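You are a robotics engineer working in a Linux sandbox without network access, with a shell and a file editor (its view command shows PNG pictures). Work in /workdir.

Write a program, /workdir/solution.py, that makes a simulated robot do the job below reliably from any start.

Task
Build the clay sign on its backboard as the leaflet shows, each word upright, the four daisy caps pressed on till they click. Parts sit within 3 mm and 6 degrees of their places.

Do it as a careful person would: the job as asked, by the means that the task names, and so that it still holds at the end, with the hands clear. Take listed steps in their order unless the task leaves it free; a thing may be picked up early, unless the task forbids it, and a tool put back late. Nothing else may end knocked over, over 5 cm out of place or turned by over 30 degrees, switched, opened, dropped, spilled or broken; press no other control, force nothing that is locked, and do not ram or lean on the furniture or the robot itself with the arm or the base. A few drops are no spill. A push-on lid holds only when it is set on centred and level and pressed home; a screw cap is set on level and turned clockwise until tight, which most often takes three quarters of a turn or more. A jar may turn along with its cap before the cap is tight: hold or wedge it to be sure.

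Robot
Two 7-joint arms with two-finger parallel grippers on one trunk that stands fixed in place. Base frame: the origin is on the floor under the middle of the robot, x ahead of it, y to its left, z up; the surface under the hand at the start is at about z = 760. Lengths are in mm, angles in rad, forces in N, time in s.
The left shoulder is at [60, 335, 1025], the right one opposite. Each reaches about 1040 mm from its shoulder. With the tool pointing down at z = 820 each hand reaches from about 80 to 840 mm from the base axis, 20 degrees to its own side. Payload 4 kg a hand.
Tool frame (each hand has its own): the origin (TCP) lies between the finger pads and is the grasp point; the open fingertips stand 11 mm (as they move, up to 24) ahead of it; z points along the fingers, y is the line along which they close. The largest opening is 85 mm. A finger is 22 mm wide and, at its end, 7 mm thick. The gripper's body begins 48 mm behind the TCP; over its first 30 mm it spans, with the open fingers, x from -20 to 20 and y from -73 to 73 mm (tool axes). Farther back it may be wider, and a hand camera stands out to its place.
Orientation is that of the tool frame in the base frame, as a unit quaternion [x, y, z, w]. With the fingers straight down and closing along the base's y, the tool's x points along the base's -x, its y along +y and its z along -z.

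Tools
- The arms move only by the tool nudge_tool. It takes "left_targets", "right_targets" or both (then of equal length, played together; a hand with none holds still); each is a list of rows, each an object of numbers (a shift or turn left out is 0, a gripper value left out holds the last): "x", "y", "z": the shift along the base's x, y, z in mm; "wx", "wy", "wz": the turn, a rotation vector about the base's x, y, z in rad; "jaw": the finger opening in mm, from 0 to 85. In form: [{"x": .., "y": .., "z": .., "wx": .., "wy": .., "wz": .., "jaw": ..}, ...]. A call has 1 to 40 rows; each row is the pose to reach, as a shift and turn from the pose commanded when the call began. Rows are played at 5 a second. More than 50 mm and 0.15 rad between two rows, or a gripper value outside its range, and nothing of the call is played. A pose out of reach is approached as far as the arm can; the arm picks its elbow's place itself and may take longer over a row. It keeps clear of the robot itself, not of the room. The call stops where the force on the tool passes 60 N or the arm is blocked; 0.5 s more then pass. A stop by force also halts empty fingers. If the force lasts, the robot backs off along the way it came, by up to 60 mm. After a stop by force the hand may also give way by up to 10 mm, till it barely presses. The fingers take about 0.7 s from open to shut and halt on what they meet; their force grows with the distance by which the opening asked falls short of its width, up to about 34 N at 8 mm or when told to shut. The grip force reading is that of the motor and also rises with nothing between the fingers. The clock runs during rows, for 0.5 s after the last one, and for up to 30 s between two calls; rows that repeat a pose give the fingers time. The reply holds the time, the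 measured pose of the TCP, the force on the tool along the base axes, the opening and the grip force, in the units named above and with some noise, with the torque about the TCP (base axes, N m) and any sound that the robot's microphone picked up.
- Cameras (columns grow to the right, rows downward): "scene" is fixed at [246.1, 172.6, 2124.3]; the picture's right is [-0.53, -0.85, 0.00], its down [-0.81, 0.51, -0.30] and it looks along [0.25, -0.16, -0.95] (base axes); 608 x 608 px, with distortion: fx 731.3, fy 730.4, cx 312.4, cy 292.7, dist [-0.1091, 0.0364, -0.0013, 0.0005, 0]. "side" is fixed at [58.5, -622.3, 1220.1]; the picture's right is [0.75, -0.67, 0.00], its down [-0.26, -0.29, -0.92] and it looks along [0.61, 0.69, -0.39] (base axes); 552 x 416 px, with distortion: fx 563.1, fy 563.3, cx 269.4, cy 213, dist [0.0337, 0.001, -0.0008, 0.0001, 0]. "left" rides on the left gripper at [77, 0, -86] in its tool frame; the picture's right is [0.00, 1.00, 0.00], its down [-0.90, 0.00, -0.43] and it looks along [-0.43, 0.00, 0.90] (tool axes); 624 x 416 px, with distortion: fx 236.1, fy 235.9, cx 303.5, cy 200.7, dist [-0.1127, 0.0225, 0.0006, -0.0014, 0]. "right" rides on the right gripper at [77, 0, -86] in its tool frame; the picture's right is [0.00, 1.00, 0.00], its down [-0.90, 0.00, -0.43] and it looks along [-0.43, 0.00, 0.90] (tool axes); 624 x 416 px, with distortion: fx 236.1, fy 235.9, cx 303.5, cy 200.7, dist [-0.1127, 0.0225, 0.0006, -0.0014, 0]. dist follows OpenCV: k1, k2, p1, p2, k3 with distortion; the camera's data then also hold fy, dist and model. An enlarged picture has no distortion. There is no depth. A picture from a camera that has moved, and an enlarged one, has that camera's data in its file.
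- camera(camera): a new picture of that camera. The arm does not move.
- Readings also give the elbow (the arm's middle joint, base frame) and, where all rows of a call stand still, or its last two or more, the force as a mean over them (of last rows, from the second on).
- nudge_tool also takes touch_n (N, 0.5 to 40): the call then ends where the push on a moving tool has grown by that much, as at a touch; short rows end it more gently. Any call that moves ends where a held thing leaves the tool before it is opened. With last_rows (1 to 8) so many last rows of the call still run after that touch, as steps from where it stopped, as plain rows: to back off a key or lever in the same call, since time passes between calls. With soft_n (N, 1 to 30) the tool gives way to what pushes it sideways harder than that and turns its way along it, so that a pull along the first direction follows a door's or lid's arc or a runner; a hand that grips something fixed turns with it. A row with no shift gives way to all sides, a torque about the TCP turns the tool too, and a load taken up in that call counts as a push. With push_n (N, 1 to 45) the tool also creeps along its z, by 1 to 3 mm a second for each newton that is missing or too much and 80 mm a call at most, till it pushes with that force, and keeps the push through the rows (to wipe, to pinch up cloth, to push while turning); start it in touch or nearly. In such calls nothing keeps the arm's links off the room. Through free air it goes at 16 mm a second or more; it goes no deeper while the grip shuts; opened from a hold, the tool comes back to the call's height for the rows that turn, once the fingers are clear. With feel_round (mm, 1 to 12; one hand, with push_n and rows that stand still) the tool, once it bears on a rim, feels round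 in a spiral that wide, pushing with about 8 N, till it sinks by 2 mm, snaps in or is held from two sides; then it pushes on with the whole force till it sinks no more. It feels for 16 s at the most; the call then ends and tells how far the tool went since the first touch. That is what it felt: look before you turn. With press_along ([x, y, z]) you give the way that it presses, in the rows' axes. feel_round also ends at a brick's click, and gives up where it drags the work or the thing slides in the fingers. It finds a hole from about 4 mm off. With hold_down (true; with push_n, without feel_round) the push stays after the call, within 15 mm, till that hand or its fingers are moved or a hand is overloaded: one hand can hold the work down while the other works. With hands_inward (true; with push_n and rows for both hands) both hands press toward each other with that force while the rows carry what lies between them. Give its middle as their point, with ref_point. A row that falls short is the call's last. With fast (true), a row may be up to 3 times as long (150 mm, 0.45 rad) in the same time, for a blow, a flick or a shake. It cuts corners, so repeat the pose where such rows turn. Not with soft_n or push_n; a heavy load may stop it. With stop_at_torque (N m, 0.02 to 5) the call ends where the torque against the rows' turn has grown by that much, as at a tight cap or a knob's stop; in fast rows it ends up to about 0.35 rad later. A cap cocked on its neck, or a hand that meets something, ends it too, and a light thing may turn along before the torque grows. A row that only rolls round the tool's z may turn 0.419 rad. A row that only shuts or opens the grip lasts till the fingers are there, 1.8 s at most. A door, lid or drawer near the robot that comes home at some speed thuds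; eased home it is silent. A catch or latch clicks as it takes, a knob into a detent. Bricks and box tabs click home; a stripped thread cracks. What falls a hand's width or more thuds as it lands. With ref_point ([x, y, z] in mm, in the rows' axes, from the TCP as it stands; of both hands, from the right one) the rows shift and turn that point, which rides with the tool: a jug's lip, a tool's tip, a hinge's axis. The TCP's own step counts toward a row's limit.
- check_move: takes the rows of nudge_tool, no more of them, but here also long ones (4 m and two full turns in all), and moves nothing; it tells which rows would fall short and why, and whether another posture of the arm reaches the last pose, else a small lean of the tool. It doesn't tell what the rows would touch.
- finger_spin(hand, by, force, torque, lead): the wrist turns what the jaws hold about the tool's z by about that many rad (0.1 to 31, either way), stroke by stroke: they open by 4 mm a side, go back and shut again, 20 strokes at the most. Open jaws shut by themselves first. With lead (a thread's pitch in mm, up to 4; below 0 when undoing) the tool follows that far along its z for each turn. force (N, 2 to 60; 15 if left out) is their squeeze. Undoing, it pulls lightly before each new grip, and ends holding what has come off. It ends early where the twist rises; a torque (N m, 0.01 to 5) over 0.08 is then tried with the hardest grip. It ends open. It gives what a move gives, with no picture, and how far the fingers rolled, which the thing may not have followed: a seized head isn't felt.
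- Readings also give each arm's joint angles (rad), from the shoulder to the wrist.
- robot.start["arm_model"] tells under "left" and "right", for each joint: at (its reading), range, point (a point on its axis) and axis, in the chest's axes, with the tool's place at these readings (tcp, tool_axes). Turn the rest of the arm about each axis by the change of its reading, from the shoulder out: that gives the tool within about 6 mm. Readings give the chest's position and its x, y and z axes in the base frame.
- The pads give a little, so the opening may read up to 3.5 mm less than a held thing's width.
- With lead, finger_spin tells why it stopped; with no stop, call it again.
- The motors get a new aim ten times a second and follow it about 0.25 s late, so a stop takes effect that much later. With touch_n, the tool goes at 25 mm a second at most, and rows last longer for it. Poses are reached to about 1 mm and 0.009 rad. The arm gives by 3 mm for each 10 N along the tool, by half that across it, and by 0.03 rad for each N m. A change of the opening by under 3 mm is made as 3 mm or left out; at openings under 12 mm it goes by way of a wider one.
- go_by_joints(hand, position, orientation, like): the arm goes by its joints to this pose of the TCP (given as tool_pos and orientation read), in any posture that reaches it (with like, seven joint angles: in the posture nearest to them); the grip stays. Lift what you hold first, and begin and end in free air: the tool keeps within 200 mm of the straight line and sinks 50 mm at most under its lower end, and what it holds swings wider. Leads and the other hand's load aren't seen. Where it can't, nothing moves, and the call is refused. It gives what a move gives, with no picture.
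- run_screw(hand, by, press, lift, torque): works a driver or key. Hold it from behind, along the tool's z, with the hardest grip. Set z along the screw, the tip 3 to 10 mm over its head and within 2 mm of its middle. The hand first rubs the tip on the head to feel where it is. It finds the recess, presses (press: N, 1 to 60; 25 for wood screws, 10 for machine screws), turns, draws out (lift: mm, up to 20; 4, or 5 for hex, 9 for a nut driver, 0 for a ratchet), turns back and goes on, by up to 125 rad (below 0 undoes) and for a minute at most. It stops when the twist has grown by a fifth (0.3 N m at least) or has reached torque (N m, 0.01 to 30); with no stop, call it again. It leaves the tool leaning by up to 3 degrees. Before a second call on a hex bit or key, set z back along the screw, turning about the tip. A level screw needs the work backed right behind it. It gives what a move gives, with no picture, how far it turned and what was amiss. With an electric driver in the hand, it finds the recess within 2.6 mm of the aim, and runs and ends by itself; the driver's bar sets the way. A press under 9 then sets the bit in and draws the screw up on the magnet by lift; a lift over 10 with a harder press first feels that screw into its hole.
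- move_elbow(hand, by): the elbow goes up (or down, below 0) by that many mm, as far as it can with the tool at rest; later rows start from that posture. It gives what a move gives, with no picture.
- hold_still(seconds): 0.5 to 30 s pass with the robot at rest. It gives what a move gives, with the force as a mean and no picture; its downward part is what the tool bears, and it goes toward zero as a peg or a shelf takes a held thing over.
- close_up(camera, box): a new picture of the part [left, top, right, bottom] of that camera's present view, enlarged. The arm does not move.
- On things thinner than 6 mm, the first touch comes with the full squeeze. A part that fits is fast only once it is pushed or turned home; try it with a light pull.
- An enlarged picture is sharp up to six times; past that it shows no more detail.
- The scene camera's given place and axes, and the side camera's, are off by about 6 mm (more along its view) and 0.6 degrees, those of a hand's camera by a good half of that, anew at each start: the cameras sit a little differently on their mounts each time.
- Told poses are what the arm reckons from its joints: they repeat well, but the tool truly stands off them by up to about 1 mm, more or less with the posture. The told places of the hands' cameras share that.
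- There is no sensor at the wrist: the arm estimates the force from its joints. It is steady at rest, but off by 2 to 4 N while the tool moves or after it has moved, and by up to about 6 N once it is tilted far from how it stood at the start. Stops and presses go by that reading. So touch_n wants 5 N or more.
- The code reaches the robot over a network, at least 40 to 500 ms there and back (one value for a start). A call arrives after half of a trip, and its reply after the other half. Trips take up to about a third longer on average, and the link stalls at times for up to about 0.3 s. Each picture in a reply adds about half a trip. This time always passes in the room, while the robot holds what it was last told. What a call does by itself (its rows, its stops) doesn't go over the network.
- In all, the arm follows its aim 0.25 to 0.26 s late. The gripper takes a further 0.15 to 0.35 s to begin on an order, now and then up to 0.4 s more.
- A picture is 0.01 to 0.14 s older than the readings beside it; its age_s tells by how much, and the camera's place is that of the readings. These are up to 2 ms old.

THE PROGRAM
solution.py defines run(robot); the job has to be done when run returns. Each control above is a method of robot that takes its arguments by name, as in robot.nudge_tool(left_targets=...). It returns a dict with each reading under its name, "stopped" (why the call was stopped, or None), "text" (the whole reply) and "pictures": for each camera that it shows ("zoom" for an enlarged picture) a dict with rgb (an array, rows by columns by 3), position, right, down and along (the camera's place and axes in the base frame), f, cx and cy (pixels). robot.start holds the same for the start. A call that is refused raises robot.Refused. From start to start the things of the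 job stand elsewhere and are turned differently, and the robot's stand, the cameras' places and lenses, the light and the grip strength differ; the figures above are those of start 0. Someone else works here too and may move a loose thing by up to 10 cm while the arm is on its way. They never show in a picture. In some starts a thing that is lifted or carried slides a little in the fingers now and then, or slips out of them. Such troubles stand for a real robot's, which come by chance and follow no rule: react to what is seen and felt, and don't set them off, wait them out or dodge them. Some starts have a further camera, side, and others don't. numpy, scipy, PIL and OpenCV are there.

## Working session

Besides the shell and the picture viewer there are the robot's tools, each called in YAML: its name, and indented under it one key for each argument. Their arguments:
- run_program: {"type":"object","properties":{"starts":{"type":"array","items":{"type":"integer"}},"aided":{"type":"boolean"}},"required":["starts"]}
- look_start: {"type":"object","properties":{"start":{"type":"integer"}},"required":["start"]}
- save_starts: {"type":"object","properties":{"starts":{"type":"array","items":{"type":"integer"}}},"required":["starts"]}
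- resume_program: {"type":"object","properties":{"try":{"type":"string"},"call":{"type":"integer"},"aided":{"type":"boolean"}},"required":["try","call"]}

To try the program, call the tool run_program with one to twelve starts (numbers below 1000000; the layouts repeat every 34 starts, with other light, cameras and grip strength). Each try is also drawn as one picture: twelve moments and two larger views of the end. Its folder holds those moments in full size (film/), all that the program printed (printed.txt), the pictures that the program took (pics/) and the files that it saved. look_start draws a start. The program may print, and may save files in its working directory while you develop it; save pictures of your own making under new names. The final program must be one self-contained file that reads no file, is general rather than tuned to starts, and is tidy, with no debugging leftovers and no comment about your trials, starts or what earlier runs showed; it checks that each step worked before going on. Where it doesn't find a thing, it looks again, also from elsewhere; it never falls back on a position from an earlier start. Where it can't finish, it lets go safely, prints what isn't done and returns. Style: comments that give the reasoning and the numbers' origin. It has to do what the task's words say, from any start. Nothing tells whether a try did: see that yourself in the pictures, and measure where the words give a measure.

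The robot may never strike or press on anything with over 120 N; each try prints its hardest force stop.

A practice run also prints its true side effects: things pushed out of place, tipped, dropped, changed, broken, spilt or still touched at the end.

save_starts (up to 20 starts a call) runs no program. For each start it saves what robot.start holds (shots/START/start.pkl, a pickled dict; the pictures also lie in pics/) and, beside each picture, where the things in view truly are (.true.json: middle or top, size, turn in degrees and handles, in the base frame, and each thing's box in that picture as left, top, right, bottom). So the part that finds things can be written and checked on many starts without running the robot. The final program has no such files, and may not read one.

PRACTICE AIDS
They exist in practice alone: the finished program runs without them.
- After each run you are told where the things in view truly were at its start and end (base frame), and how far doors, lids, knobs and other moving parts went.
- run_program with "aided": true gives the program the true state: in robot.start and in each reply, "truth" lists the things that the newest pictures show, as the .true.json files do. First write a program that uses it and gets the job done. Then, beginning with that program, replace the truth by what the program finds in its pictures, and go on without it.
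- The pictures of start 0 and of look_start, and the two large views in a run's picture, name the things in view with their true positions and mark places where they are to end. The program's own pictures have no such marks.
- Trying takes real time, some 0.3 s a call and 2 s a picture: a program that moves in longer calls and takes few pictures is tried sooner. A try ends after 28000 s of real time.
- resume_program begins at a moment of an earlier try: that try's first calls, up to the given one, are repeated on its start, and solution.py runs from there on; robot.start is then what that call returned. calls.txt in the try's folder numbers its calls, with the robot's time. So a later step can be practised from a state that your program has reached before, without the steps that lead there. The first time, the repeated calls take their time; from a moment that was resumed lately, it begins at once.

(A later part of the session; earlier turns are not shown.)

```bash
cd /workdir; cat dev/p5_scene.py dev/p6_parts.py dev/p7_arm.py
```

```text
# ---------------------------------------------------------------------------------------------
# Finding things roughly, in pictures redrawn as seen from straight above
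# ---------------------------------------------------------------------------------------------

TABLE_Z = 760.0  # given by the task; touches correct it

# Colour casts differ between cameras, but a surface's channels less those of the work board's
# cover hardly do.  The colours below are such differences.
WOOD_COLOUR = np.array([0.09, 0.02, -0.11])


def level_grid(low, high, z, step):
    """Points of a level rectangle; rows run along the base's y, columns along its x."""
    x, y = np.meshgrid(np.arange(low[0], high[0], step), np.arange(low[1], high[1], step))
    return np.dstack([x, y, np.full_like(x, z)])


def from_above(view, grid, hidden_by=()):
    """The view's channels at the points of a grid, and which of the points it shows.

    A point is also left out where one of the solids shows just behind it.
    """
    shown = view.shows(grid, [PALM.moved(view.tool)], margin=4)
    behind = grid[shown] + 30 * unit(grid[shown] - view.eye)
    shown[shown] = ~np.any([np.zeros(len(behind), bool)]
                           + [solid.hides(view.eye, behind, 1.5) for solid in hidden_by], 0)
    return view.sample(view.channels, grid), shown


def ramp(values, low, high):
    return np.clip((values - low) / (high - low), 0, 1)


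def cover_colour(view, grid, percentile):
    """The channels of the work board's cover: the grid's bluest area, past the percentile."""
    channels, shown = from_above(view, grid)
    if shown.sum() < 30:
        return None
    blueness = cv2.blur(channels[..., 3], (5, 5))
    bluest = shown & (blueness >= np.percentile(blueness[shown], percentile))
    return np.median(channels[bluest], axis=0)


def like_cover(relative, step):
    return ramp(np.linalg.norm(relative[..., 1:], axis=-1), 0.09, 0.04)


def like_wood(relative, step):
    return (ramp(np.linalg.norm(relative[..., 1:] - WOOD_COLOUR, axis=-1), 0.09, 0.05)
            * ramp(relative[..., 0], 0.3, 0.15))


def like_paper(relative, step):
    return ramp(relative[..., 0], 0.1, 0.3) * ramp(relative[..., 2], 0.09, 0.05)


def like_terracotta(relative, step):
    return ramp(relative[..., 1], 0.19, 0.26)


def like_white_spot(relative, step):
    """Bright, colourless, richer in blue than the surroundings, and no wider than a cap."""
    blue = np.float32(relative[..., 0] - relative[..., 2] + relative[..., 3] / 2)
    window = np.ones((int(26 / step) | 1,) * 2, np.uint8)
    ground = cv2.morphologyEx(cv2.medianBlur(blue, 3), cv2.MORPH_OPEN, window)
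    return (ramp(blue - ground, 0.2, 0.4) * ramp(relative[..., 0], 0, 0.25)
            * ramp(np.abs(relative[..., 1] - 0.06), 0.12, 0.07))


def like_stroke(relative, step):
    """A thin dark line on a ground that is brighter than the cover."""
    brightness = np.float32(relative[..., 0])
    ground = cv2.morphologyEx(brightness, cv2.MORPH_CLOSE, np.ones((int(7 / step) | 1,) * 2))
    return ramp(ground - brightness, 0.1, 0.3) * ramp(ground, -0.2, 0)


def rectangle(half, band, open_top=False):
    """A pattern: where a rectangle's colour should be, and the band where it should not."""
    def masks(u, v):
        out = np.maximum(np.abs(u) - half[0], np.abs(v) - half[1])
        return out < 0, (out > band / 4) & (out < band) & ((v < half[1]) | (not open_top))
    return masks, np.hypot(*half[:2]) + band


def disc(radius, band):
    def masks(u, v):
        out = np.hypot(u, v) - radius
        return out < -1, (out > band / 3) & (out < band)
    return masks, radius + band


def word(tile):
    def masks(u, v):
        away = tile.stroke_distance(np.dstack([u, v]), tile.strokes) - tile.stroke_radius
        return away < 0, (away > 1.3) & (np.maximum(np.abs(u), np.abs(v)) < tile.half[0] - 2)
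    return masks, np.hypot(*tile.half[:2])


def match_pattern(views, likeness, pattern, grid, yaws, hidden_by=()):
    """For each point of the grid, how well the pattern fits there (up to 1) and at which yaw."""
    step, (masks, radius) = grid[0, 1, 0] - grid[0, 0, 0], pattern
    liking, shown = np.zeros((2,) + grid.shape[:2], np.float32)
    for view in views:
        channels, seen = from_above(view, grid, hidden_by)
        liking += seen * likeness(channels - view.cover, step)
        shown += seen
    liking, shown = liking / np.maximum(shown, 1), np.minimum(shown, 1)
    count = int(radius / step) + 1
    x, y = np.meshgrid(*[np.arange(-count, count + 1) * step] * 2)

    def under(mask):
        kernel = (mask / mask.sum()).astype(np.float32)
        return (cv2.filter2D(image, -1, kernel, borderType=cv2.BORDER_CONSTANT)
                for image in (liking, shown))

    scores = []
    for yaw in yaws:
        inside, outside = masks(x * np.cos(yaw) + y * np.sin(yaw),
                                y * np.cos(yaw) - x * np.sin(yaw))
        (found, seen), (stray, seen_round) = under(inside), under(outside)
        # A thing may be partly hidden; a hidden surrounding counts neither for nor against it.
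        scores.append(found / np.maximum(seen, 0.7)
                      - (stray + 0.15 * (1 - seen_round)) / (0.3 + 0.7 * seen_round))
    return np.max(scores, 0), np.asarray(yaws)[np.argmax(scores, 0)]


def peaks(grid, score, yaw, least, apart):
    """The score's peaks as (score, pose), best first, no two of them nearer than apart."""
    found = []
    while score.max() > least:
        spot = np.unravel_index(score.argmax(), score.shape)
        found.append((float(score[spot]), pose(grid[spot], turn(Z * yaw[spot]))))
        offset = apply(inverse(found[-1][1]), grid)[..., :2]
        score = np.where((np.abs(offset) < apart).all(-1), 0, score)
    return found


def best_match(views, likeness, pattern, grid, yaws, allowed=True):
    score, yaw = match_pattern(views, likeness, pattern, grid, yaws)
    found = peaks(grid, score * allowed, yaw, 0.25, np.inf)
    return found[0][1] if found else None


WIDE = (14, 10, 7, 5, 4)  # search ranges that allow for cameras not yet calibrated


def find_boards(views):
    """Rough poses of the work board and the backboard from wide views, or None."""
    half_turn = np.arange(0, 180, 3) * DEG
    grid = level_grid((200, -600), (1050, 600), TABLE_Z + 2 * MAT.half[2], 4.0)
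    for view in views:
        view.cover = cover_colour(view, grid, 92)
    mat = best_match(views, like_cover, rectangle(MAT.half, 22), grid, half_turn)
    if mat is None:
        return None
    mat, _ = fit(MAT, mat, views, WIDE, ON_ITS_LEVEL)
    if mat[0, 1] < 0:  # its y is to point away from the robot
        mat = mat @ pose(rotation=turn(Z * np.pi))
    on_mat = (np.abs(apply(inverse(mat), grid)[..., :2]) < MAT.half[:2]).all(-1)
    board = best_match(views, like_wood, rectangle(BACKBOARD.half, 22),
                       grid + Z * 2 * BACKBOARD.half[2], half_turn, on_mat)
    if board is None:
        return None
    return mat, with_hangers_up(views, fit(BACKBOARD, board, views, WIDE, ON_ITS_LEVEL)[0])


def with_hangers_up(views, board):
    """The backboard's pose, turned so that its y points to the brass hangers: the sign's top."""
    y = BACKBOARD.half[1] + BACKBOARD.HANGER_SIDE / 2
    evidence = 0.0
    for view, end, side in itertools.product(views, (-1, 1), (-1, 1)):
        spot = apply(board, 6 * spokes(8) + (end * BACKBOARD.HANGER_X, side * y, -9))
        beside = apply(board, 3 * spokes(8) + (end * (BACKBOARD.HANGER_X - 25), side * y, -9))
        if view.shows(np.vstack([spot, beside])).all():
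            blueness = view.sample(view.channels, np.array([beside, spot]))[..., 3].mean(1)
            evidence += side * np.clip(blueness[0] - blueness[1], 0, 0.15)
    return board if evidence >= 0 else board @ pose(rotation=turn(Z * np.pi))


def find_leaflet(views, mat):
    """The leaflet's pose, from the white band along its foot beyond the work board, or None."""
    middle, band = apply(mat, (0, MAT.half[1] + 60, -2 * MAT.half[2])), 20
    grid = level_grid(middle - 450, middle + 450, middle[2], 4.0)
    along, beyond = np.moveaxis(apply(inverse(mat), grid)[..., :2] - (0, MAT.half[1]), -1, 0)
    leaflet = best_match(views, like_paper, rectangle((LEAFLET.WIDTH / 2, band), 22, True), grid,
                         np.arctan2(mat[1, 0], mat[0, 0]) + np.arange(-16, 17, 2) * DEG,
                         (beyond > band) & (beyond < 130) & (np.abs(along) < 250))
    if leaflet is None:
        return None
    leaflet, score = fit(LEAFLET, leaflet @ pose(-Y * band), views, WIDE + COARSE, ON_ITS_LEVEL)
    return leaflet if score > 0.3 else None

# ---------------------------------------------------------------------------------------------
# Finding and measuring the loose parts
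# ---------------------------------------------------------------------------------------------

# For each kind of part: its likeness, its pattern, the yaws to try, the grid's step, the least
# score, and the height at which it shows best when it lies on the work board.
SEARCHES = {LONG_STRIP: (like_terracotta, rectangle(LONG_STRIP.half, 14),
                         np.arange(0, 180, 3) * DEG, 3.0, 0.62, 7),
            SHORT_STRIP: (like_terracotta, rectangle(SHORT_STRIP.half, 14),
                          np.arange(0, 180, 10) * DEG, 2.0, 0.5, 7),
            CAP: (like_white_spot, disc(CAP.RADIUS, 10), [0.0], 1.3, 0.4, 7)}
SEARCHES.update({tile: (like_stroke, word(tile), np.arange(0, 360, 6) * DEG, 1.2, 0.42, 14.5)
                 for tile in TILES})


def spot_parts(view, model, middle, radius, mat, hidden_by=()):
    """Where the view shows parts of one kind round a point, as (score, rough pose)."""
    likeness, pattern, yaws, step, least, height = SEARCHES[model]
    reach = radius + pattern[1]
    grid = level_grid(middle - reach, middle + reach, mat[2, 3] + height, step)
    score, yaw = match_pattern([view], likeness, pattern, grid, yaws, hidden_by)
    score *= (np.abs(grid - middle)[..., :2] < radius).all(-1)
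    return peaks(grid, score, yaw, least, model.half[:2] * 2 - 2)


class Part:
    """A part and its pose; doubt is how far its true outline may lie outside that pose's."""

    def __init__(self, model, place, doubt):
        self.model, self.place, self.doubt = model, place, doubt

    @property
    def position(self):
        return self.place[:3, 3]

    @property
    def solid(self):
        solid = self.model.solid.moved(self.place)
        return Solid(solid.place, solid.half + self.doubt, solid.is_round)


def spot_tiles(view, middle, radius, mat, hidden_by):
    """Matches the three words, but only where strokes lie thick, which saves much time."""
    grid = level_grid(middle - radius, middle + radius, mat[2, 3] + 2 * TILES[0].half[2], 1.5)
    score, yaw = match_pattern([view], like_stroke, disc(22, 16), grid, [0.0], hidden_by)
    found = []
    for _, near in peaks(grid, score, yaw, 0.1, 40):
        words = [(score, tile, place) for tile in TILES
                 for score, place in spot_parts(view, tile, near[:3, 3], 14, mat, hidden_by)]
        found += sorted(words, key=lambda entry: entry[0])[-1:]
    return found


def survey(views, mat, margin, hidden_by):
    """The loose parts on the work board and within margin of it, the surest of each kind first.

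    Large parts go first and then hide what they cover, lest a piece of one pass for a small one.
    """
    parts = []
    for kind in (LONG_STRIP, TILES[0], SHORT_STRIP, CAP):
        found, covered = [], list(hidden_by) + [part.solid for part in parts]
        for view in views:
            sight = view.camera[:3, 2]
            middle = view.eye + sight * (mat[2, 3] - view.eye[2]) / sight[2]
            if kind in TILES:
                spotted = spot_tiles(view, middle, 280, mat, covered)
            else:
                spotted = [(score, kind, place)
                           for score, place in spot_parts(view, kind, middle, 250, mat, covered)]
            for score, model, place in spotted:
                ray = unit(place[:3, 3] - view.eye)
                off_mat = (np.abs(apply(inverse(mat), place[:3, 3])) - MAT.half)[:2].max()
                if off_mat > margin:
                    continue
                if off_mat > 0:
                    place = shifted(place, ray / -ray[2] * 2 * MAT.half[2])  # on the table
                place = shifted(place, Z * (model.half[2] - SEARCHES[model][5]))
                # The steeper the view, the less an error in height shifts the place.
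                found.append((score - 0.3 * ray[2], Part(model, place, 5)))
        for _, part in sorted(found, key=lambda entry: -entry[0]):
            if all(other.solid.distance(part.position) > 4 for other in parts):
                parts.append(part)
    return parts


def crossing(views, points):
    """Where the lines of sight to the points come closest, held lightly to the points' mean."""
    normal, target = 0.01 * np.eye(3), 0.01 * np.mean(points, 0)
    for view, point in zip(views, points):
        ray = unit(point - view.eye)
        across = np.eye(3) - np.outer(ray, ray)
        normal, target = normal + across, target + across @ point
    return np.linalg.solve(normal, target)


def attitudes(model):
    """First guesses at how a part may lie, as turns from lying flat at the yaw it shows."""
    if model is CAP:
        return [turn(axis * tilt * DEG) for tilt in (0, 35, 90, 145, 180)
                for axis in spokes(1 if tilt % 180 == 0 else 12 if tilt == 90 else 6)]
    if model is SHORT_STRIP:
        return [turn(Y * pitch * DEG) @ turn(X * roll * DEG)
                for pitch in (0, -15, 15) for roll in range(-60, 91, 30)]
    if model is LONG_STRIP:
        return [turn(X * roll * DEG) for roll in (0, -35, 35, 90)]
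    return [np.eye(3)] + [turn(axis * 14 * DEG) for axis in spokes(6)]


def daisy_evidence(place, views):
    """Above zero if the views show the daisy's yellow eye at the pose's upper end, or show the
    lower end without it; below zero the other way round."""
    evidence = 0.0
    for view, end in itertools.product(views, (-1, 1)):
        spot = apply(place, [radius * spokes(8) + end * height * Z
                             for radius in (0.5, 2) for height in (6, 8)])
        facing = end * unit(view.eye - place[:3, 3]) @ place[:3, 2]
        if facing > -0.2 and view.shows(spot).all():
            yellow = ramp(view.sample(view.channels, spot)[..., 2].max() - view.cover[2], 0.2, 0.35)
            evidence += end * (yellow - (1 - yellow) * ramp(facing, 0.1, 0.4))
    return evidence


def measure(model, views, near, radius, mat, hidden_by=()):
    """The pose of the part that the views show within radius of a point, and its score."""
    sightings = []
    for view in views:
        found = spot_parts(view, model, near, radius, mat, hidden_by)
        if found:
            sightings.append((view, min((place for _, place in found),
                                        key=lambda place: np.linalg.norm(place[:3, 3] - near))))
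    if not sightings:
        return None, 0.0
    centre = crossing([view for view, _ in sightings], [place[:3, 3] for _, place in sightings])
    if model in TILES:  # what was sighted is the word on its face
        centre = centre - Z * model.half[2]
    steepest = max(sightings, key=lambda pair: unit(pair[0].eye - centre)[2])[1]
    tries = [fit(model, pose(centre, steepest[:3, :3] @ attitude), views, (4, 3, 2, 1.5),
                 hidden_by=hidden_by) for attitude in attitudes(model)]
    places = [place for place, _ in sorted(tries, key=lambda pair: -pair[1])[:5]]
    if model is CAP:  # its outline is much the same either way up, so the colour decides
        places = [place if daisy_evidence(place, views) > 0
                  else place @ pose(rotation=turn(X * np.pi)) for place in places]
    place, score = max((fit(model, place, views, (2, 1.5) + FINE, hidden_by=hidden_by)
                        for place in places), key=lambda pair: pair[1])
    if model is CAP:  # its turn about the bore is free; a level y is the handiest
        level = unit(np.cross(Z, place[:3, 2] + 1e-6 * X))
        place[:3, :2] = np.c_[np.cross(level, place[:3, 2]), level]
    return place, score

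# ---------------------------------------------------------------------------------------------
# The arms
# ---------------------------------------------------------------------------------------------

class Unfinished(Exception):
    """The job cannot be carried on; the text says why."""


class Setback(Exception):
    """A step failed in a way that a fresh look and another try may mend."""


ROW_SHIFT, ROW_TURN, MOST_ROWS = 45.0, 0.14, 40  # just under nudge_tool's limits


class Arm:
    """One arm with its gripper and camera.  Both arms share the robot's latest readings."""

    def __init__(self, robot, name, readings):
        self.robot, self.name, self.readings = robot, name, readings
        self.side = 1 if name == 'left' else -1
        model = robot.start['arm_model'][name]
        shoulder, elbow, wrist = np.array(model['point'])[[1, 3, 5]]
        self.shoulder = (np.array(readings['chest position'])
                         + shoulder @ np.array(readings['chest axes']))
        self.upper_arm = np.linalg.norm(elbow - shoulder)
        self.forearm = np.linalg.norm(wrist - elbow)
        self.hand_length = np.linalg.norm(model['tcp'] - wrist)
        # The last centimetres of stretch leave the elbow too straight to steer well.
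        self.reach = self.upper_arm + self.forearm - 14
        self.aim = self.tool  # rows count from the commanded pose, so that is tracked here
        self.first_view = View(robot.start['pictures'][name], self.tool, self.gap)
        self.mount = inverse(self.tool) @ self.first_view.told
        self.correction = np.eye(4)
        self.cover = None  # the work board's cover as this camera last showed it

    @property
    def tool(self):
        rotation = Rotation.from_quat(self.readings[self.name + '_orientation']).as_matrix()
        return pose(self.readings[self.name + '_tool_pos'], rotation)

    @property
    def gap(self):
        return self.readings[self.name + '_finger_gap']

    @property
    def force(self):
        return np.array(self.readings[self.name + '_contact_force'])

    # -- what the joints allow

    def posture(self, tool):
        """Stretch of the arm, bend of the wrist and its roll, with the elbow straight up.

        The roll counts from where the camera faces the elbow, which is the last joint's stop.
        """
        span = tool[:3, 3] - self.hand_length * tool[:3, 2] - self.shoulder
        stretch = np.linalg.norm(span)
        along = span / stretch
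        foot = (self.upper_arm ** 2 - self.forearm ** 2 + stretch ** 2) / (2 * stretch)
        rise = np.sqrt(max(self.upper_arm ** 2 - foot ** 2, 0))
        forearm = unit((stretch - foot) * along - rise * unit(Z - along * along[2]))
        x, y, z = forearm @ tool[:3, :3]
        # The elbow leans outward, which carries the stop some 30 degrees past zero.
        roll = (self.side * np.arctan2(-y, -x) + 30 * DEG) % (2 * np.pi) - 30 * DEG
        return stretch, np.arccos(np.clip(z, -1, 1)), roll

    def strain(self, tool):
        """0 for an easy pose, about 1 near a joint's limit, infinite past it."""
        stretch, bend, roll = self.posture(tool)
        if not (290 < stretch < self.reach and 0.35 < bend < 1.92 and -5 * DEG < roll < 300 * DEG):
            return np.inf
        return (max(0, (stretch - self.reach) / 50 + 1) ** 2 + max(0, (bend - 1.7) / 0.22) ** 2
                + max(0, 1 - roll / (30 * DEG)) ** 2 + max(0, roll / (60 * DEG) - 4) ** 2)

    def heading(self, tool):
        """The tool's turn about the vertical, counted so that it never passes the wrist's stop,
        and its lean as a level rotation vector."""
        lean = turn_onto(-Z, tool[:3, 2])
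        upright = lean.T @ tool[:3, :3] @ FINGERS_DOWN
        span = tool[:3, 3] - self.hand_length * tool[:3, 2] - self.shoulder
        near = np.arctan2(span[1], span[0]) + self.side * self.posture(tool)[2]
        return near + wrap(np.arctan2(upright[1, 0], upright[0, 0]) - near), turn_of(lean)

    # -- moving

    def note(self, reply):
        self.readings.update((key, value) for key, value in reply.items() if key != 'pictures')
        return reply

    def play(self, poses, jaw=None, **options):
        """Plays poses as rows.  Returns the last reply; a stop ends the list."""
        while poses:
            rows = []
            for goal in poses[:MOST_ROWS]:
                twist = twist_between(self.aim, goal)
                # A rotation vector turns over at half a turn, so a call stays short of that.
                if rows and np.linalg.norm(twist[3:]) > 2.8:
                    break
                rows.append(dict(zip(('x', 'y', 'z', 'wx', 'wy', 'wz'), map(float, twist))))
                if jaw is not None:
                    rows[-1]['jaw'] = float(np.clip(jaw, 0, WIDEST))
            reply = self.note(self.robot.nudge_tool(**{self.name + '_targets': rows}, **options))
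            self.aim, poses = poses[len(rows) - 1], poses[len(rows):]
            # After a stop, a push or a row out of reach, the commanded pose is where the tool is.
            miss = twist_between(self.aim, self.tool)
            if reply['stopped'] or 'push_n' in options or np.linalg.norm(miss[:3]) > 3:
                self.aim = shifted(self.aim, miss[:3])
            if np.linalg.norm(miss[3:]) > 0.02:
                self.aim = self.tool
            if reply['stopped']:
                break
        return reply

    def move(self, *waypoints, step=ROW_SHIFT, rest=0, **options):
        """Goes straight through the waypoints in rows of at most step, then rests some rows."""
        poses, here = [], self.aim
        for goal in waypoints:
            twist = twist_between(here, goal)
            count = max(1, int(np.ceil(max(np.linalg.norm(twist[:3]) / step,
                                           np.linalg.norm(twist[3:]) / ROW_TURN))))
            poses += [twisted(here, twist * k / count) for k in range(1, count + 1)]
            here = goal
        return self.play(poses + [here] * rest, **options)

    def go_upright(self, goal):
        """Goes by the joints to a pose, with the elbow up and the wrist on its usual branch."""
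        span = goal[:3, 3] - self.shoulder
        like = [-self.side * np.arctan2(span[1], span[0]), 0.4, 0, 1.5, 0, 1.2,
                np.pi - self.posture(goal)[2]]
        try:
            self.note(self.robot.go_by_joints(
                hand=self.name, position=goal[:3, 3].tolist(), like=list(map(float, like)),
                orientation=Rotation.from_matrix(goal[:3, :3]).as_quat().tolist()))
        except self.robot.Refused:
            return False
        arrived = np.linalg.norm(self.tool[:3, 3] - goal[:3, 3]) < 3
        self.aim = goal if arrived else self.tool
        return arrived

    def grip(self, jaw):
        """Sets the opening and waits for the fingers, which start late and take up to 0.7 s."""
        return self.play([self.aim] * 4, jaw=jaw)

    def wait(self, seconds=0.5):
        return self.note(self.robot.hold_still(seconds=seconds))

    # -- looking

    def look_round(self):
        picture = self.robot.camera(camera=self.name)['pictures'][self.name]
        return View(picture, self.tool, self.gap, self.correction)

    def look(self, points):
        """An enlarged picture that takes in the points, as far as the camera's view does."""
        whole = self.first_view
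        camera = self.tool @ self.mount @ self.correction
        local = apply(inverse(camera), points)
        # Far outside the picture the lens model folds back, so such points are drawn in first.
        local[:, :2] = np.clip(local[:, :2] / np.maximum(local[:, 2:], 1), -1.4, 1.4)
        local[:, 2] = 1
        pixels = whole.project(apply(whole.camera, local))
        low, high = np.maximum(pixels.min(0), 0), np.minimum(pixels.max(0), whole.size)
        half = np.maximum((high - low) / 2, whole.size / 12)  # sharp up to six times
        middle = np.clip((low + high) / 2, half, whole.size - half)
        box = [int(round(v)) for v in (*(middle - half), *(middle + half))]
        picture = self.robot.close_up(camera=self.name, box=box)['pictures']['zoom']
        return View(picture, self.tool, self.gap, self.correction)


def tool_pose(position, yaw, lean=(0, 0, 0)):
    """The tool pointing down, turned by yaw from camera-toward-the-robot, then leant."""
    return pose(position, turn(lean) @ turn(Z * yaw) @ FINGERS_DOWN)
```

```bash
cd /workdir; cat dev/p8_bench.py dev/p9_plan.py
```

```text
# ---------------------------------------------------------------------------------------------
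# The bench: what stands where, and how the hands get about and look at it
# ---------------------------------------------------------------------------------------------

class Seat:
    """The place of one part on the backboard, and the height of what that part goes onto."""

    def __init__(self, name, model, x, y, entry, base=0.0, yaw=0.0):
        self.name, self.model, self.entry = name, model, entry - base
        self.local = pose((x, y, base + model.half[2]), turn(Z * yaw))
        self.filled = False


def leaflet_steps():
    """The leaflet's steps in order; the seats within a step may be filled in any order."""
    board, rows = BACKBOARD, ((-1, 'lower'), (1, 'upper'))
    return ([[Seat(row + ' long strip', LONG_STRIP, 0, y * board.ROW, board.TALL_PIN)
              for y, row in rows],
             [Seat('short strip %d' % number, SHORT_STRIP, x, 0, board.SHORT_PIN, yaw=np.pi / 2)
              for number, x in enumerate(board.columns, 1)]]
            + [[Seat(tile.name, tile, x * board.PITCH, 0, Strip.THICKNESS)]
               for x, tile in zip((-1, 0, 1), TILES)]
            + [[Seat('%s %s cap' % (row, end), CAP, x, y * board.ROW, board.TALL_PIN,
                     base=Strip.THICKNESS)
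                for y, row in rows for x, end in zip(board.columns[[0, 3]], ('left', 'right'))]])


# Where a part is to lie in the tool frame for its three pictures: two from the sides, 48 degrees
# apart, and one from nearer.  The later sets keep the hand farther from the leaflet.
INSPECTIONS = ([(60, 75, 85), (60, -75, 85), (-5, 0, 60)],
               [(10, 60, 85), (10, -60, 85), (45, 0, 85)],
               [(-10, 45, 90), (-10, -45, 90), (-40, 0, 70)])
SURE = 0.55  # the least share of confirmed edges for a measured pose to be trusted


class Bench:
    """The robot at its table, with what it knows of the things there."""

    def __init__(self, robot):
        readings = {key: value for key, value in robot.start.items() if key != 'pictures'}
        self.arms = [Arm(robot, name, readings) for name in ('left', 'right')]
        self.mat = self.board = self.leaflet = None
        self.steps = leaflet_steps()
        self.seats = sum(self.steps, [])
        self.parts = []  # the loose ones

    def other(self, arm):
        return self.arms[arm is self.arms[0]]

    @property
    def table_z(self):
        return self.mat[2, 3] - 2 * MAT.half[2]

    @property
    def cruise_z(self):
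        """Whatever travels stays above this: a cap standing loose on a tall pin, and a margin."""
        return self.board[2, 3] + BACKBOARD.TALL_PIN + CAP.BODY + CAP.RELIEF + 5

    # -- what is in the way

    def fitted(self, but=None):
        return [seat.model.solid.moved(self.board @ seat.local)
                for seat in self.seats if seat.filled and seat is not but]

    def lookalikes(self):
        """What might be mistaken for a loose part."""
        return ([LEAFLET.solid.moved(self.leaflet)] + self.fitted()
                + [hanger.moved(self.board) for hanger in BACKBOARD.hangers])

    def obstacles(self, but=None):
        table = Solid.between((0, -2000, self.table_z - 100), (2000, 2000, self.table_z))
        # The leaflet is counted 2 mm nearer than it was seen: that is how far off it may be.
        return ([table, MAT.solid.moved(self.mat), LEAFLET.solid.moved(self.leaflet @ pose(-2 * Y))]
                + [solid.moved(self.board) for solid in BACKBOARD.solids] + self.fitted()
                + [part.solid for part in self.parts if part is not but])

    # -- getting about

    def from_leaflet(self, points):
        """How far the points stay in front of the leaflet."""
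        return LEAFLET.solid.moved(self.leaflet).distance(points).min()

    def travel(self, arm, goal, load=None, jaw=None, rest=1):
        """Goes to a pose in free air, bending the way round table, leaflet and the arm's reach.

        load: points of a held part in the tool frame.
        """
        points = gripper_points(round(max(arm.gap, jaw or 0)))
        if load is not None:
            points = np.vstack([points, load])
        start = arm.aim
        (yaw_from, lean_from), (yaw_to, lean_to) = arm.heading(start), arm.heading(goal)
        run = goal[:3, 3] - start[:3, 3]
        swing = abs(yaw_to - yaw_from) + np.linalg.norm(lean_to - lean_from)
        count = int(np.ceil(max(np.linalg.norm(run) / 42, swing / 0.13, 1)))
        away = self.leaflet[:3, :3] @ -Y
        room = min([12] + [self.from_leaflet(apply(end, points)) for end in (start, goal)])
        path = []
        for share in np.arange(count + 1) / count:
            tool = tool_pose(start[:3, 3] + run * share, yaw_from + (yaw_to - yaw_from) * share,
                             lean_from + (lean_to - lean_from) * share)
            tool[2, 3] += max(0, self.cruise_z - apply(tool, points)[:, 2].min())
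            for _ in range(40 if 0 < share < 1 else 0):
                if (self.from_leaflet(apply(tool, points)) >= room - 0.1
                        and arm.posture(tool)[0] < arm.reach + 2):
                    break
                tool = shifted(tool, 5 * away)
            if share > 0 or tool[2, 3] > start[2, 3] + 1:
                path.append(tool)
        if path[-1][2, 3] > goal[2, 3] + 0.01:
            path.append(goal)
        reply = arm.move(*path, jaw=jaw, rest=rest)
        if reply['stopped'] or np.linalg.norm(arm.tool[:3, 3] - goal[:3, 3]) > 6:
            raise Setback('the %s hand did not get through (%s)'
                          % (arm.name, reply['stopped'] or 'out of reach'))

    def waiting_pose(self, arm):
        """High up at the arm's own side, where the other arm has the whole bench to itself."""
        return tool_pose((430, 500 * arm.side, TABLE_Z + 270), 110 * DEG * arm.side)

    def park(self, arm):
        waiting = self.waiting_pose(arm)
        if np.linalg.norm(arm.aim[:3, 3] - waiting[:3, 3]) > 30:
            self.travel(arm, waiting, rest=0)

    def reach(self, arm, goal, **options):
        """Like travel, but first sends the other hand out of the way."""
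        self.park(self.other(arm))
        self.travel(arm, goal, **options)

    # -- looking

    def viewpoints(self, arm, point, offsets, rolls=None):
        """Tool poses of one orientation that have the point at each offset in the tool frame."""
        outward = unit((point - arm.shoulder) * (1, 1, 0))
        yaw_now = arm.heading(arm.aim)[0]
        yaws = np.arctan2(outward[1], outward[0]) + arm.side * DEG * np.asarray(
            range(0, 300, 15) if rolls is None else rolls)
        options = []
        for lean, yaw in itertools.product(np.arange(0, 45, 8) * DEG, yaws):
            rotation = tool_pose(point, yaw, lean * cross(outward, Z))[:3, :3]
            tools = [pose(point - rotation @ offset, rotation) for offset in offsets]
            cost = max(map(arm.strain, tools))
            if cost < np.inf:
                options.append((cost + 3 * lean + 0.3 * abs(yaw - yaw_now), tools))
        points = gripper_points(WIDEST)
        for _, tools in sorted(options, key=lambda option: option[0]):
            if min(self.from_leaflet(apply(tool, points)) for tool in tools) > 12:
                return tools
        return []

    def look(self, arm, points):
        view = arm.look(points)
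        corners = apply(self.mat, [-MAT.half * (1, 1, 0), MAT.half * (1, 1, 0)])
        grid = level_grid(corners.min(0) + 8, corners.max(0) - 8, self.mat[2, 3], 3.0)
        view.cover = cover_colour(view, grid, 60)
        if view.cover is None:
            view.cover = arm.cover
        arm.cover = view.cover
        return view

    def look_at(self, arm, point, offsets, radius, rolls=None):
        """Pictures of a round patch of the bench, one for each offset of it in the tool frame."""
        views = []
        for tool in self.viewpoints(arm, point, offsets, rolls):
            self.reach(arm, tool, jaw=WIDEST, rest=2)
            views.append(self.look(arm, point + radius * spokes(16)))
        return views

    def overview(self, arm, across=165, along=(-110, 90)):
        """Wide pictures of the work board's half on the arm's side, camera toward the robot."""
        return sum((self.look_at(arm, apply(self.mat, (-across * arm.side, y, 0)), [(10, 0, 215)],
                                 260, (0, 10, 20)) for y in along), [])

    def survey(self, thorough=False):
        """Finds the loose parts anew; a thorough search looks farther, and from more places."""
        views = []
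        for arm in sorted(self.arms, key=lambda arm: arm.aim[2, 3]):
            views += self.overview(arm)
            if thorough:
                views += self.overview(arm, 330, (-150, 130)) + self.overview(arm, 20, (-40, 130))
        self.find_backboard(views)
        self.parts = survey(views, self.mat, 260 if thorough else 110, self.lookalikes())

    def find_backboard(self, views):
        """Checks the backboard's place in wide views, and finds it again if it was moved."""
        hidden_by = self.fitted()
        if fit(BACKBOARD, self.board, views, FINE, FIXED, hidden_by)[1] > 0.4:
            return
        boards = find_boards(views)
        for guess in [self.board] + ([pose((*boards[1][:2, 3], self.board[2, 3]),
                                           boards[1][:3, :3])] if boards else []):
            board, score = fit(BACKBOARD, guess, views, WIDE + COARSE, ON_ITS_LEVEL)
            if score > 0.4:
                self.board = board
                return
        raise Setback('the backboard is not where it was')

    def inspect(self, part):
        """Measures a roughly known part from close by, and notes what else lies round it."""
        model = part.model
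        radius = np.linalg.norm(model.half) + 32
        arms = sorted(self.arms, key=lambda arm: np.linalg.norm(part.position - arm.shoulder))
        views = next(filter(None, (self.look_at(arm, part.position, offsets, radius)
                                   for arm in arms for offsets in INSPECTIONS)), [])
        place, score = measure(model, views, part.position, 24, self.mat, self.lookalikes())
        if score < SURE:
            self.parts.remove(part)
            raise Setback('no %s lies where one was seen' % model.name)
        part.place, part.doubt = place, 1.0

    # -- setting up

    def find_boards(self):
        views = [arm.first_view for arm in self.arms]
        # If the first pictures don't show the boards, the hands rise and draw apart for others.
        for rise, spread in ((0, 0), (60, 80), (40, -140)):
            if rise:
                for arm in self.arms:
                    arm.move(shifted(arm.aim, (0, spread * arm.side, rise)), rest=2)
                views = [arm.look_round() for arm in self.arms]
            boards = find_boards(views)
            if boards:
                self.mat, self.board = boards
                # Until it has been seen, the leaflet is taken to stand right behind the mat.
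                self.leaflet = self.mat @ pose((0, MAT.half[1], -2 * MAT.half[2]))
                for arm, view in zip(self.arms, views):
                    arm.cover = view.cover
                return
        raise Unfinished('the backboard was not found')

    def calibrate(self, arm):
        """Touches the backboard for its height and calibrates the hand's camera on it.

        Returns wide views of the arm's side of the bench, which take part in that.
        """
        pockets = apply(self.board, [(x * BACKBOARD.PITCH, 0, 0) for x in (-1, 1)])
        spot = min(pockets, key=lambda pocket: np.linalg.norm(pocket - arm.shoulder))
        views = self.look_at(arm, spot, [(20, 0, 90)], 130, (130,))
        views += self.look_at(arm, spot, [(20, 0, 90)], 130, (220,))
        views += self.look_at(arm, spot, [(20, -70, 110), (20, 70, 110)], 130, (40,))
        if len(views) < 3:
            raise Unfinished('the backboard is out of the %s hand\'s reach' % arm.name)
        arm.correction, board = calibrate(views, self.board)
        spot = apply(board, apply(inverse(self.board), spot))
        above = self.viewpoints(arm, spot, [(0, 0, fingertip(0) + 12)], (40,))[0]
        self.travel(arm, above, jaw=0)
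        if not arm.move(shifted(above, -24 * Z), step=1.5, touch_n=6)['stopped']:
            raise Unfinished('the backboard is not at the height where it was seen')
        board[2, 3] = apply(arm.tool, gripper_points(0))[:, 2].min()
        self.mat[2, 3] = board[2, 3] - 2 * BACKBOARD.half[2]
        wide = self.overview(arm)
        arm.correction, self.board = calibrate(views + wide, board)
        return wide

    def set_up(self):
        self.find_boards()
        for arm in self.arms:
            # The arms may start with elbow or wrist turned the other way round.
            arm.go_upright(self.waiting_pose(arm))
        views = sum(map(self.calibrate, self.arms), [])
        self.mat, _ = fit(MAT, self.mat, views, WIDE + COARSE, ON_ITS_LEVEL)
        leaflet = find_leaflet(views, self.mat)
        if leaflet is not None:
            self.leaflet = leaflet
        self.parts = survey(views, self.mat, 110, self.lookalikes())

# ---------------------------------------------------------------------------------------------
# Choosing how to take a part and where to put it
# ---------------------------------------------------------------------------------------------

LEAST_ROOM = 0.8  # between gripper and anything else; all last approaches are made by touch
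STEEPEST = 62 * DEG  # lean of the tool at which the wrist comes down to the parts' height
STOPOVER = 7.0  # cost of setting a part down on the way, in the units of Arm.strain
OPEN_BY = 6.0  # how far the fingers open to let go


class Hold:
    """One way for a part to lie between the pads.

    yaw turns the part about its z, pitch turns the tool about the line along which it closes,
    aside is the part's middle along the tool's x, and past how far the tips reach beyond it.
    """

    def __init__(self, model, yaw, pitch, aside, past):
        self.model, self.pitch = model, pitch
        frame = turn(Z * yaw)
        length, half_width, height = np.abs(frame) @ model.half
        self.width = round(2 * half_width)
        rotation = (frame @ turn(Y * pitch) @ FINGERS_DOWN).T
        self.place = pose((aside, 0, fingertip(self.width) - past), rotation)
        # The face that a pad presses on; on a cap it is a line.
        length = 0.5 if model is CAP else length
        u, v = np.meshgrid(spaced(2 * length, 1), spaced(2 * height, 0.5))
        face = apply(self.place, np.c_[u.ravel(), 0 * u.ravel(), v.ravel()] @ frame.T)
        covered = (np.abs(face[:, 0]) < PAD_HALF_WIDTH) & (face[:, 2] < fingertip(self.width))
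        # How deep the pads cover that face, in mm; 7 mm hold all that is asked of them.
        self.depth = covered.sum() * 0.5 / min(u.shape[1], 2 * PAD_HALF_WIDTH)
        self.cost = (max(0, 7 - self.depth) / 2) ** 2 + 0.1 * abs(past - 2)
        # A long strip is held off its middle so that the camera sees both its holes.
        self.cost += 0.06 * abs(aside + (14 if model is LONG_STRIP else 0))


@functools.lru_cache(maxsize=None)
def holds(model):
    """The holds of a kind of part, in groups that differ only by a shift in the pads."""
    slight = [-22, -15, -7, 0, 7, 15, 22]
    steep = slight + [-60, -52, -45, -37, -30, 30, 37, 45, 52, 60]
    if model is CAP:
        turns = [(0, pitch) for pitch in steep + [180 - pitch for pitch in steep] + [-90, 90]]
    elif model is SHORT_STRIP:
        turns = [(0, pitch) for pitch in steep] + [(90, pitch) for pitch in steep + [75, -75]]
    else:
        turns = itertools.product([0] if model is LONG_STRIP else [0, 90, 180, 270], steep)
    asides = (-14, -7, 0, 7) if model is LONG_STRIP else (-8, -6, -4, -2, 0, 2, 4, 6, 8)
    groups = [[Hold(model, yaw * DEG, wrap(pitch * DEG), aside, past)
               for aside in asides for past in np.arange(-4, 5.1, 1.0)] for yaw, pitch in turns]
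    return [sorted((hold for hold in group if hold.depth >= 3.5), key=lambda hold: hold.cost)
            for group in groups]


def lean_of(tool):
    return angle_between(tool[:3, 2], -Z)


def regrips_left(model, place):
    """How many more stopovers a part needs once it has been let go in this attitude, and how
    far it tips over as it settles; None where it is not sure which way it would settle.

    The limits lie well inside the angles at which each part would topple onto another face.
    """
    tilt = angle_between(place[:3, 2], Z)
    if model is CAP:
        rests = ((0, 31), (90, 16), (180, 16))
    elif model is SHORT_STRIP and abs(place[2, 0]) < 0.1:
        tilt, rests = min(tilt, np.pi - tilt), ((0, 31), (90, 8))
    else:
        tilt, rests = tilt if model in TILES else min(tilt, np.pi - tilt), ((0, 3),)
    for regrips, (rest, limit) in enumerate(rests):
        if abs(tilt - rest * DEG) < limit * DEG:
            return regrips, abs(tilt - rest * DEG)
    return None


class Plan:
    """The hand that takes a part, its pose and opening then, and the part's pose when let go.

    seat is None for a stopover on the work board.
    """

    def __init__(self, arm, hold, tool, opening, goal, seat):
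        self.arm, self.hold, self.tool, self.opening = arm, hold, tool, opening
        self.goal, self.seat = goal, seat


class Planner:
    """Finds the cheapest hand, hold and goal for one part, by branch and bound."""

    def __init__(self, bench, part, seats):
        self.bench, self.part, self.model, self.seats = bench, part, part.model, seats
        self.obstacles = bench.obstacles(but=part)
        self.outline = self.model.solid.surface(5)
        self.spots = {arm: self.stopover_spots(arm) for arm in bench.arms}

    def stopover_spots(self, arm):
        """Roomy spots on the work board that this hand, and one that reaches a seat, get to."""
        bench = self.bench
        along, across = np.meshgrid(np.arange(-270, 271, 15.0), np.arange(-120, 121, 15.0))
        spots = apply(bench.mat, np.c_[along.ravel(), across.ravel(), np.full(along.size, 5)])
        room = np.min([solid.distance(spots) for solid in self.obstacles[2:]], 0)
        room -= self.model.half[:2].min() if self.model is LONG_STRIP else self.model.half[0]

        def stretch(hand, points):
            wrist = points + Z * (hand.hand_length + fingertip(0))
            return np.maximum(0, (np.linalg.norm(wrist - hand.shoulder, axis=-1)
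                                  - hand.reach) / 80 + 1) ** 2

        seats = np.array([apply(bench.board, seat.local[:3, 3]) for seat in self.seats])
        onward = np.min([stretch(hand, spots) + stretch(hand, seats).min()
                         for hand in bench.arms], 0)
        # Room for a leaning hand, and a rim far enough that nothing rolls off.
        cost = (onward + stretch(arm, spots) + (np.maximum(0, 60 - room) / 25) ** 2
                + np.maximum(0, 50 - (MAT.half[:2] - np.abs(np.c_[along.ravel(),
                                                                  across.ravel()])).min(1)) / 20)
        chosen = []
        for index in np.argsort(cost):
            if room[index] > 12 and all(np.linalg.norm(spots[index] - spot) > 50
                                        for _, spot in chosen):
                chosen.append((cost[index], spots[index]))
        return [(0.3 * cost, spot) for cost, spot in chosen[:2]]

    def picks(self, arm, hold):
        """(cost, part's pose as the pads will square it), cheapest first.

        A roll lets the tool lean across the part, which buys reach; the part then tips into
        line as the pads close.
        """
        options, to_tool = [], inverse(hold.place)
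        for symmetry in self.model.symmetries:
            place = self.part.place @ symmetry
            if lean_of(place @ to_tool) > STEEPEST + 15 * DEG:
                continue
            for roll in (0, -5, 5, -10, 10, -15, 15):
                lift = hold.width / 2 * np.sin(abs(roll) * DEG)
                rolled = twisted(place, np.r_[0, 0, 0, (place @ to_tool)[:3, 0] * roll * DEG])
                tool = rolled @ to_tool
                if lift < 3 and lean_of(tool) < STEEPEST:
                    cost = arm.strain(tool) + lean_of(tool) ** 2 + 1.2 * lift + 0.04 * abs(roll)
                    options.append((cost, rolled, lift))
        return sorted((option for option in options if option[0] < np.inf), key=lambda o: o[0])

    def goals(self, arm, hold):
        """(cost, part's pose when it is let go, seat or None), cheapest first."""
        options, to_tool = [], inverse(hold.place)
        if abs(hold.pitch) < 23 * DEG:
            for seat, symmetry in itertools.product(self.seats, self.model.symmetries):
                goal = self.bench.board @ seat.local @ symmetry
                if lean_of(goal @ to_tool) < 23 * DEG:
                    above = shifted(goal @ to_tool, Z * (seat.entry + 10))
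                    options.append((arm.strain(above) + (hold.pitch / (15 * DEG)) ** 2, goal, seat))
        for pitch in np.arange(-60, 61, 7.5) * DEG:
            attitude = pose(rotation=turn(Y * pitch) @ FINGERS_DOWN @ hold.place[:3, :3])
            settling = regrips_left(self.model, attitude)
            if settling is None:
                continue
            regrips, tip = settling
            height = -apply(attitude, self.outline)[:, 2].min()
            for (spot_cost, spot), yaw in itertools.product(self.spots[arm], range(0, 360, 30)):
                goal = pose((*spot[:2], self.bench.mat[2, 3] + height), turn(Z * yaw * DEG)) @ attitude
                cost = (STOPOVER * (1 + regrips) + spot_cost + arm.strain(goal @ to_tool)
                        + pitch ** 2 + 4 * tip ** 2)
                if regrips == 1:
                    # The next grip leans the other way, which the wrist allows only sideways.
                    cost += 4 * (unit((spot - arm.shoulder) * (1, 1, 0)) @ turn(Z * yaw * DEG)[:, 0]) ** 2
                options.append((cost, goal, None))
        return sorted((option for option in options if option[0] < np.inf), key=lambda o: o[0])

    def room(self, tool, gap, opened=None, enough=3.0):
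        return clearance(apply(tool, gripper_points(gap, opened)), self.obstacles, enough)

    def best_pick(self, hold, picks, limit):
        best = None
        for cost, place, lift in picks:
            if cost >= limit:
                break
            tool = place @ inverse(hold.place)
            shut = self.room(tool, hold.width) if hold.depth - lift >= 2.5 else 0
            for spare, extra in ((12, 0), (7, 0.7)) if shut >= LEAST_ROOM else ():
                room = min(shut, self.room(tool, hold.width + spare))
                total = cost + extra + 0.5 * max(0, 2 - room)
                if room >= LEAST_ROOM and total < limit:
                    limit, best = total, (total, tool, hold.width + spare)
        return best

    def best_goal(self, hold, goals, limit):
        best = None
        for cost, goal, seat in goals:
            if cost >= limit:
                break
            if seat is None and clearance(apply(goal, self.outline), self.obstacles[2:], 8) < 8:
                continue
            tool = goal @ inverse(hold.place)
            # Where the fingertips would touch down first, the part is let go a little higher.
            for drop in (0, 1, 2) if seat else (0, 1, 2, 3, 4):
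                total = cost + 0.25 * drop + 0.1 * drop ** 2
                if total < limit and self.room(shifted(tool, Z * drop), hold.width,
                                               hold.width + OPEN_BY, 1.0) >= LEAST_ROOM:
                    limit, best = total, (total, shifted(goal, Z * drop), seat)
        return best

    def plan(self):
        branches = []
        for arm, group in itertools.product(self.bench.arms, filter(None, holds(self.model))):
            picks = self.picks(arm, group[0])
            goals = self.goals(arm, group[0]) if picks else []
            if goals:
                branches += [(hold.cost + picks[0][0] + goals[0][0], arm, hold, picks, goals)
                             for hold in group]
        limit, best = 5 * STOPOVER, None
        for bound, arm, hold, picks, goals in sorted(branches, key=lambda branch: branch[0]):
            if bound >= limit - 0.2:
                break
            pick = self.best_pick(hold, picks, limit - hold.cost - goals[0][0])
            goal = pick and self.best_goal(hold, goals, limit - hold.cost - pick[0])
            if goal:
                limit, best = hold.cost + pick[0] + goal[0], Plan(arm, hold, *pick[1:], *goal[1:])
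                best.cost = limit
        return best
```

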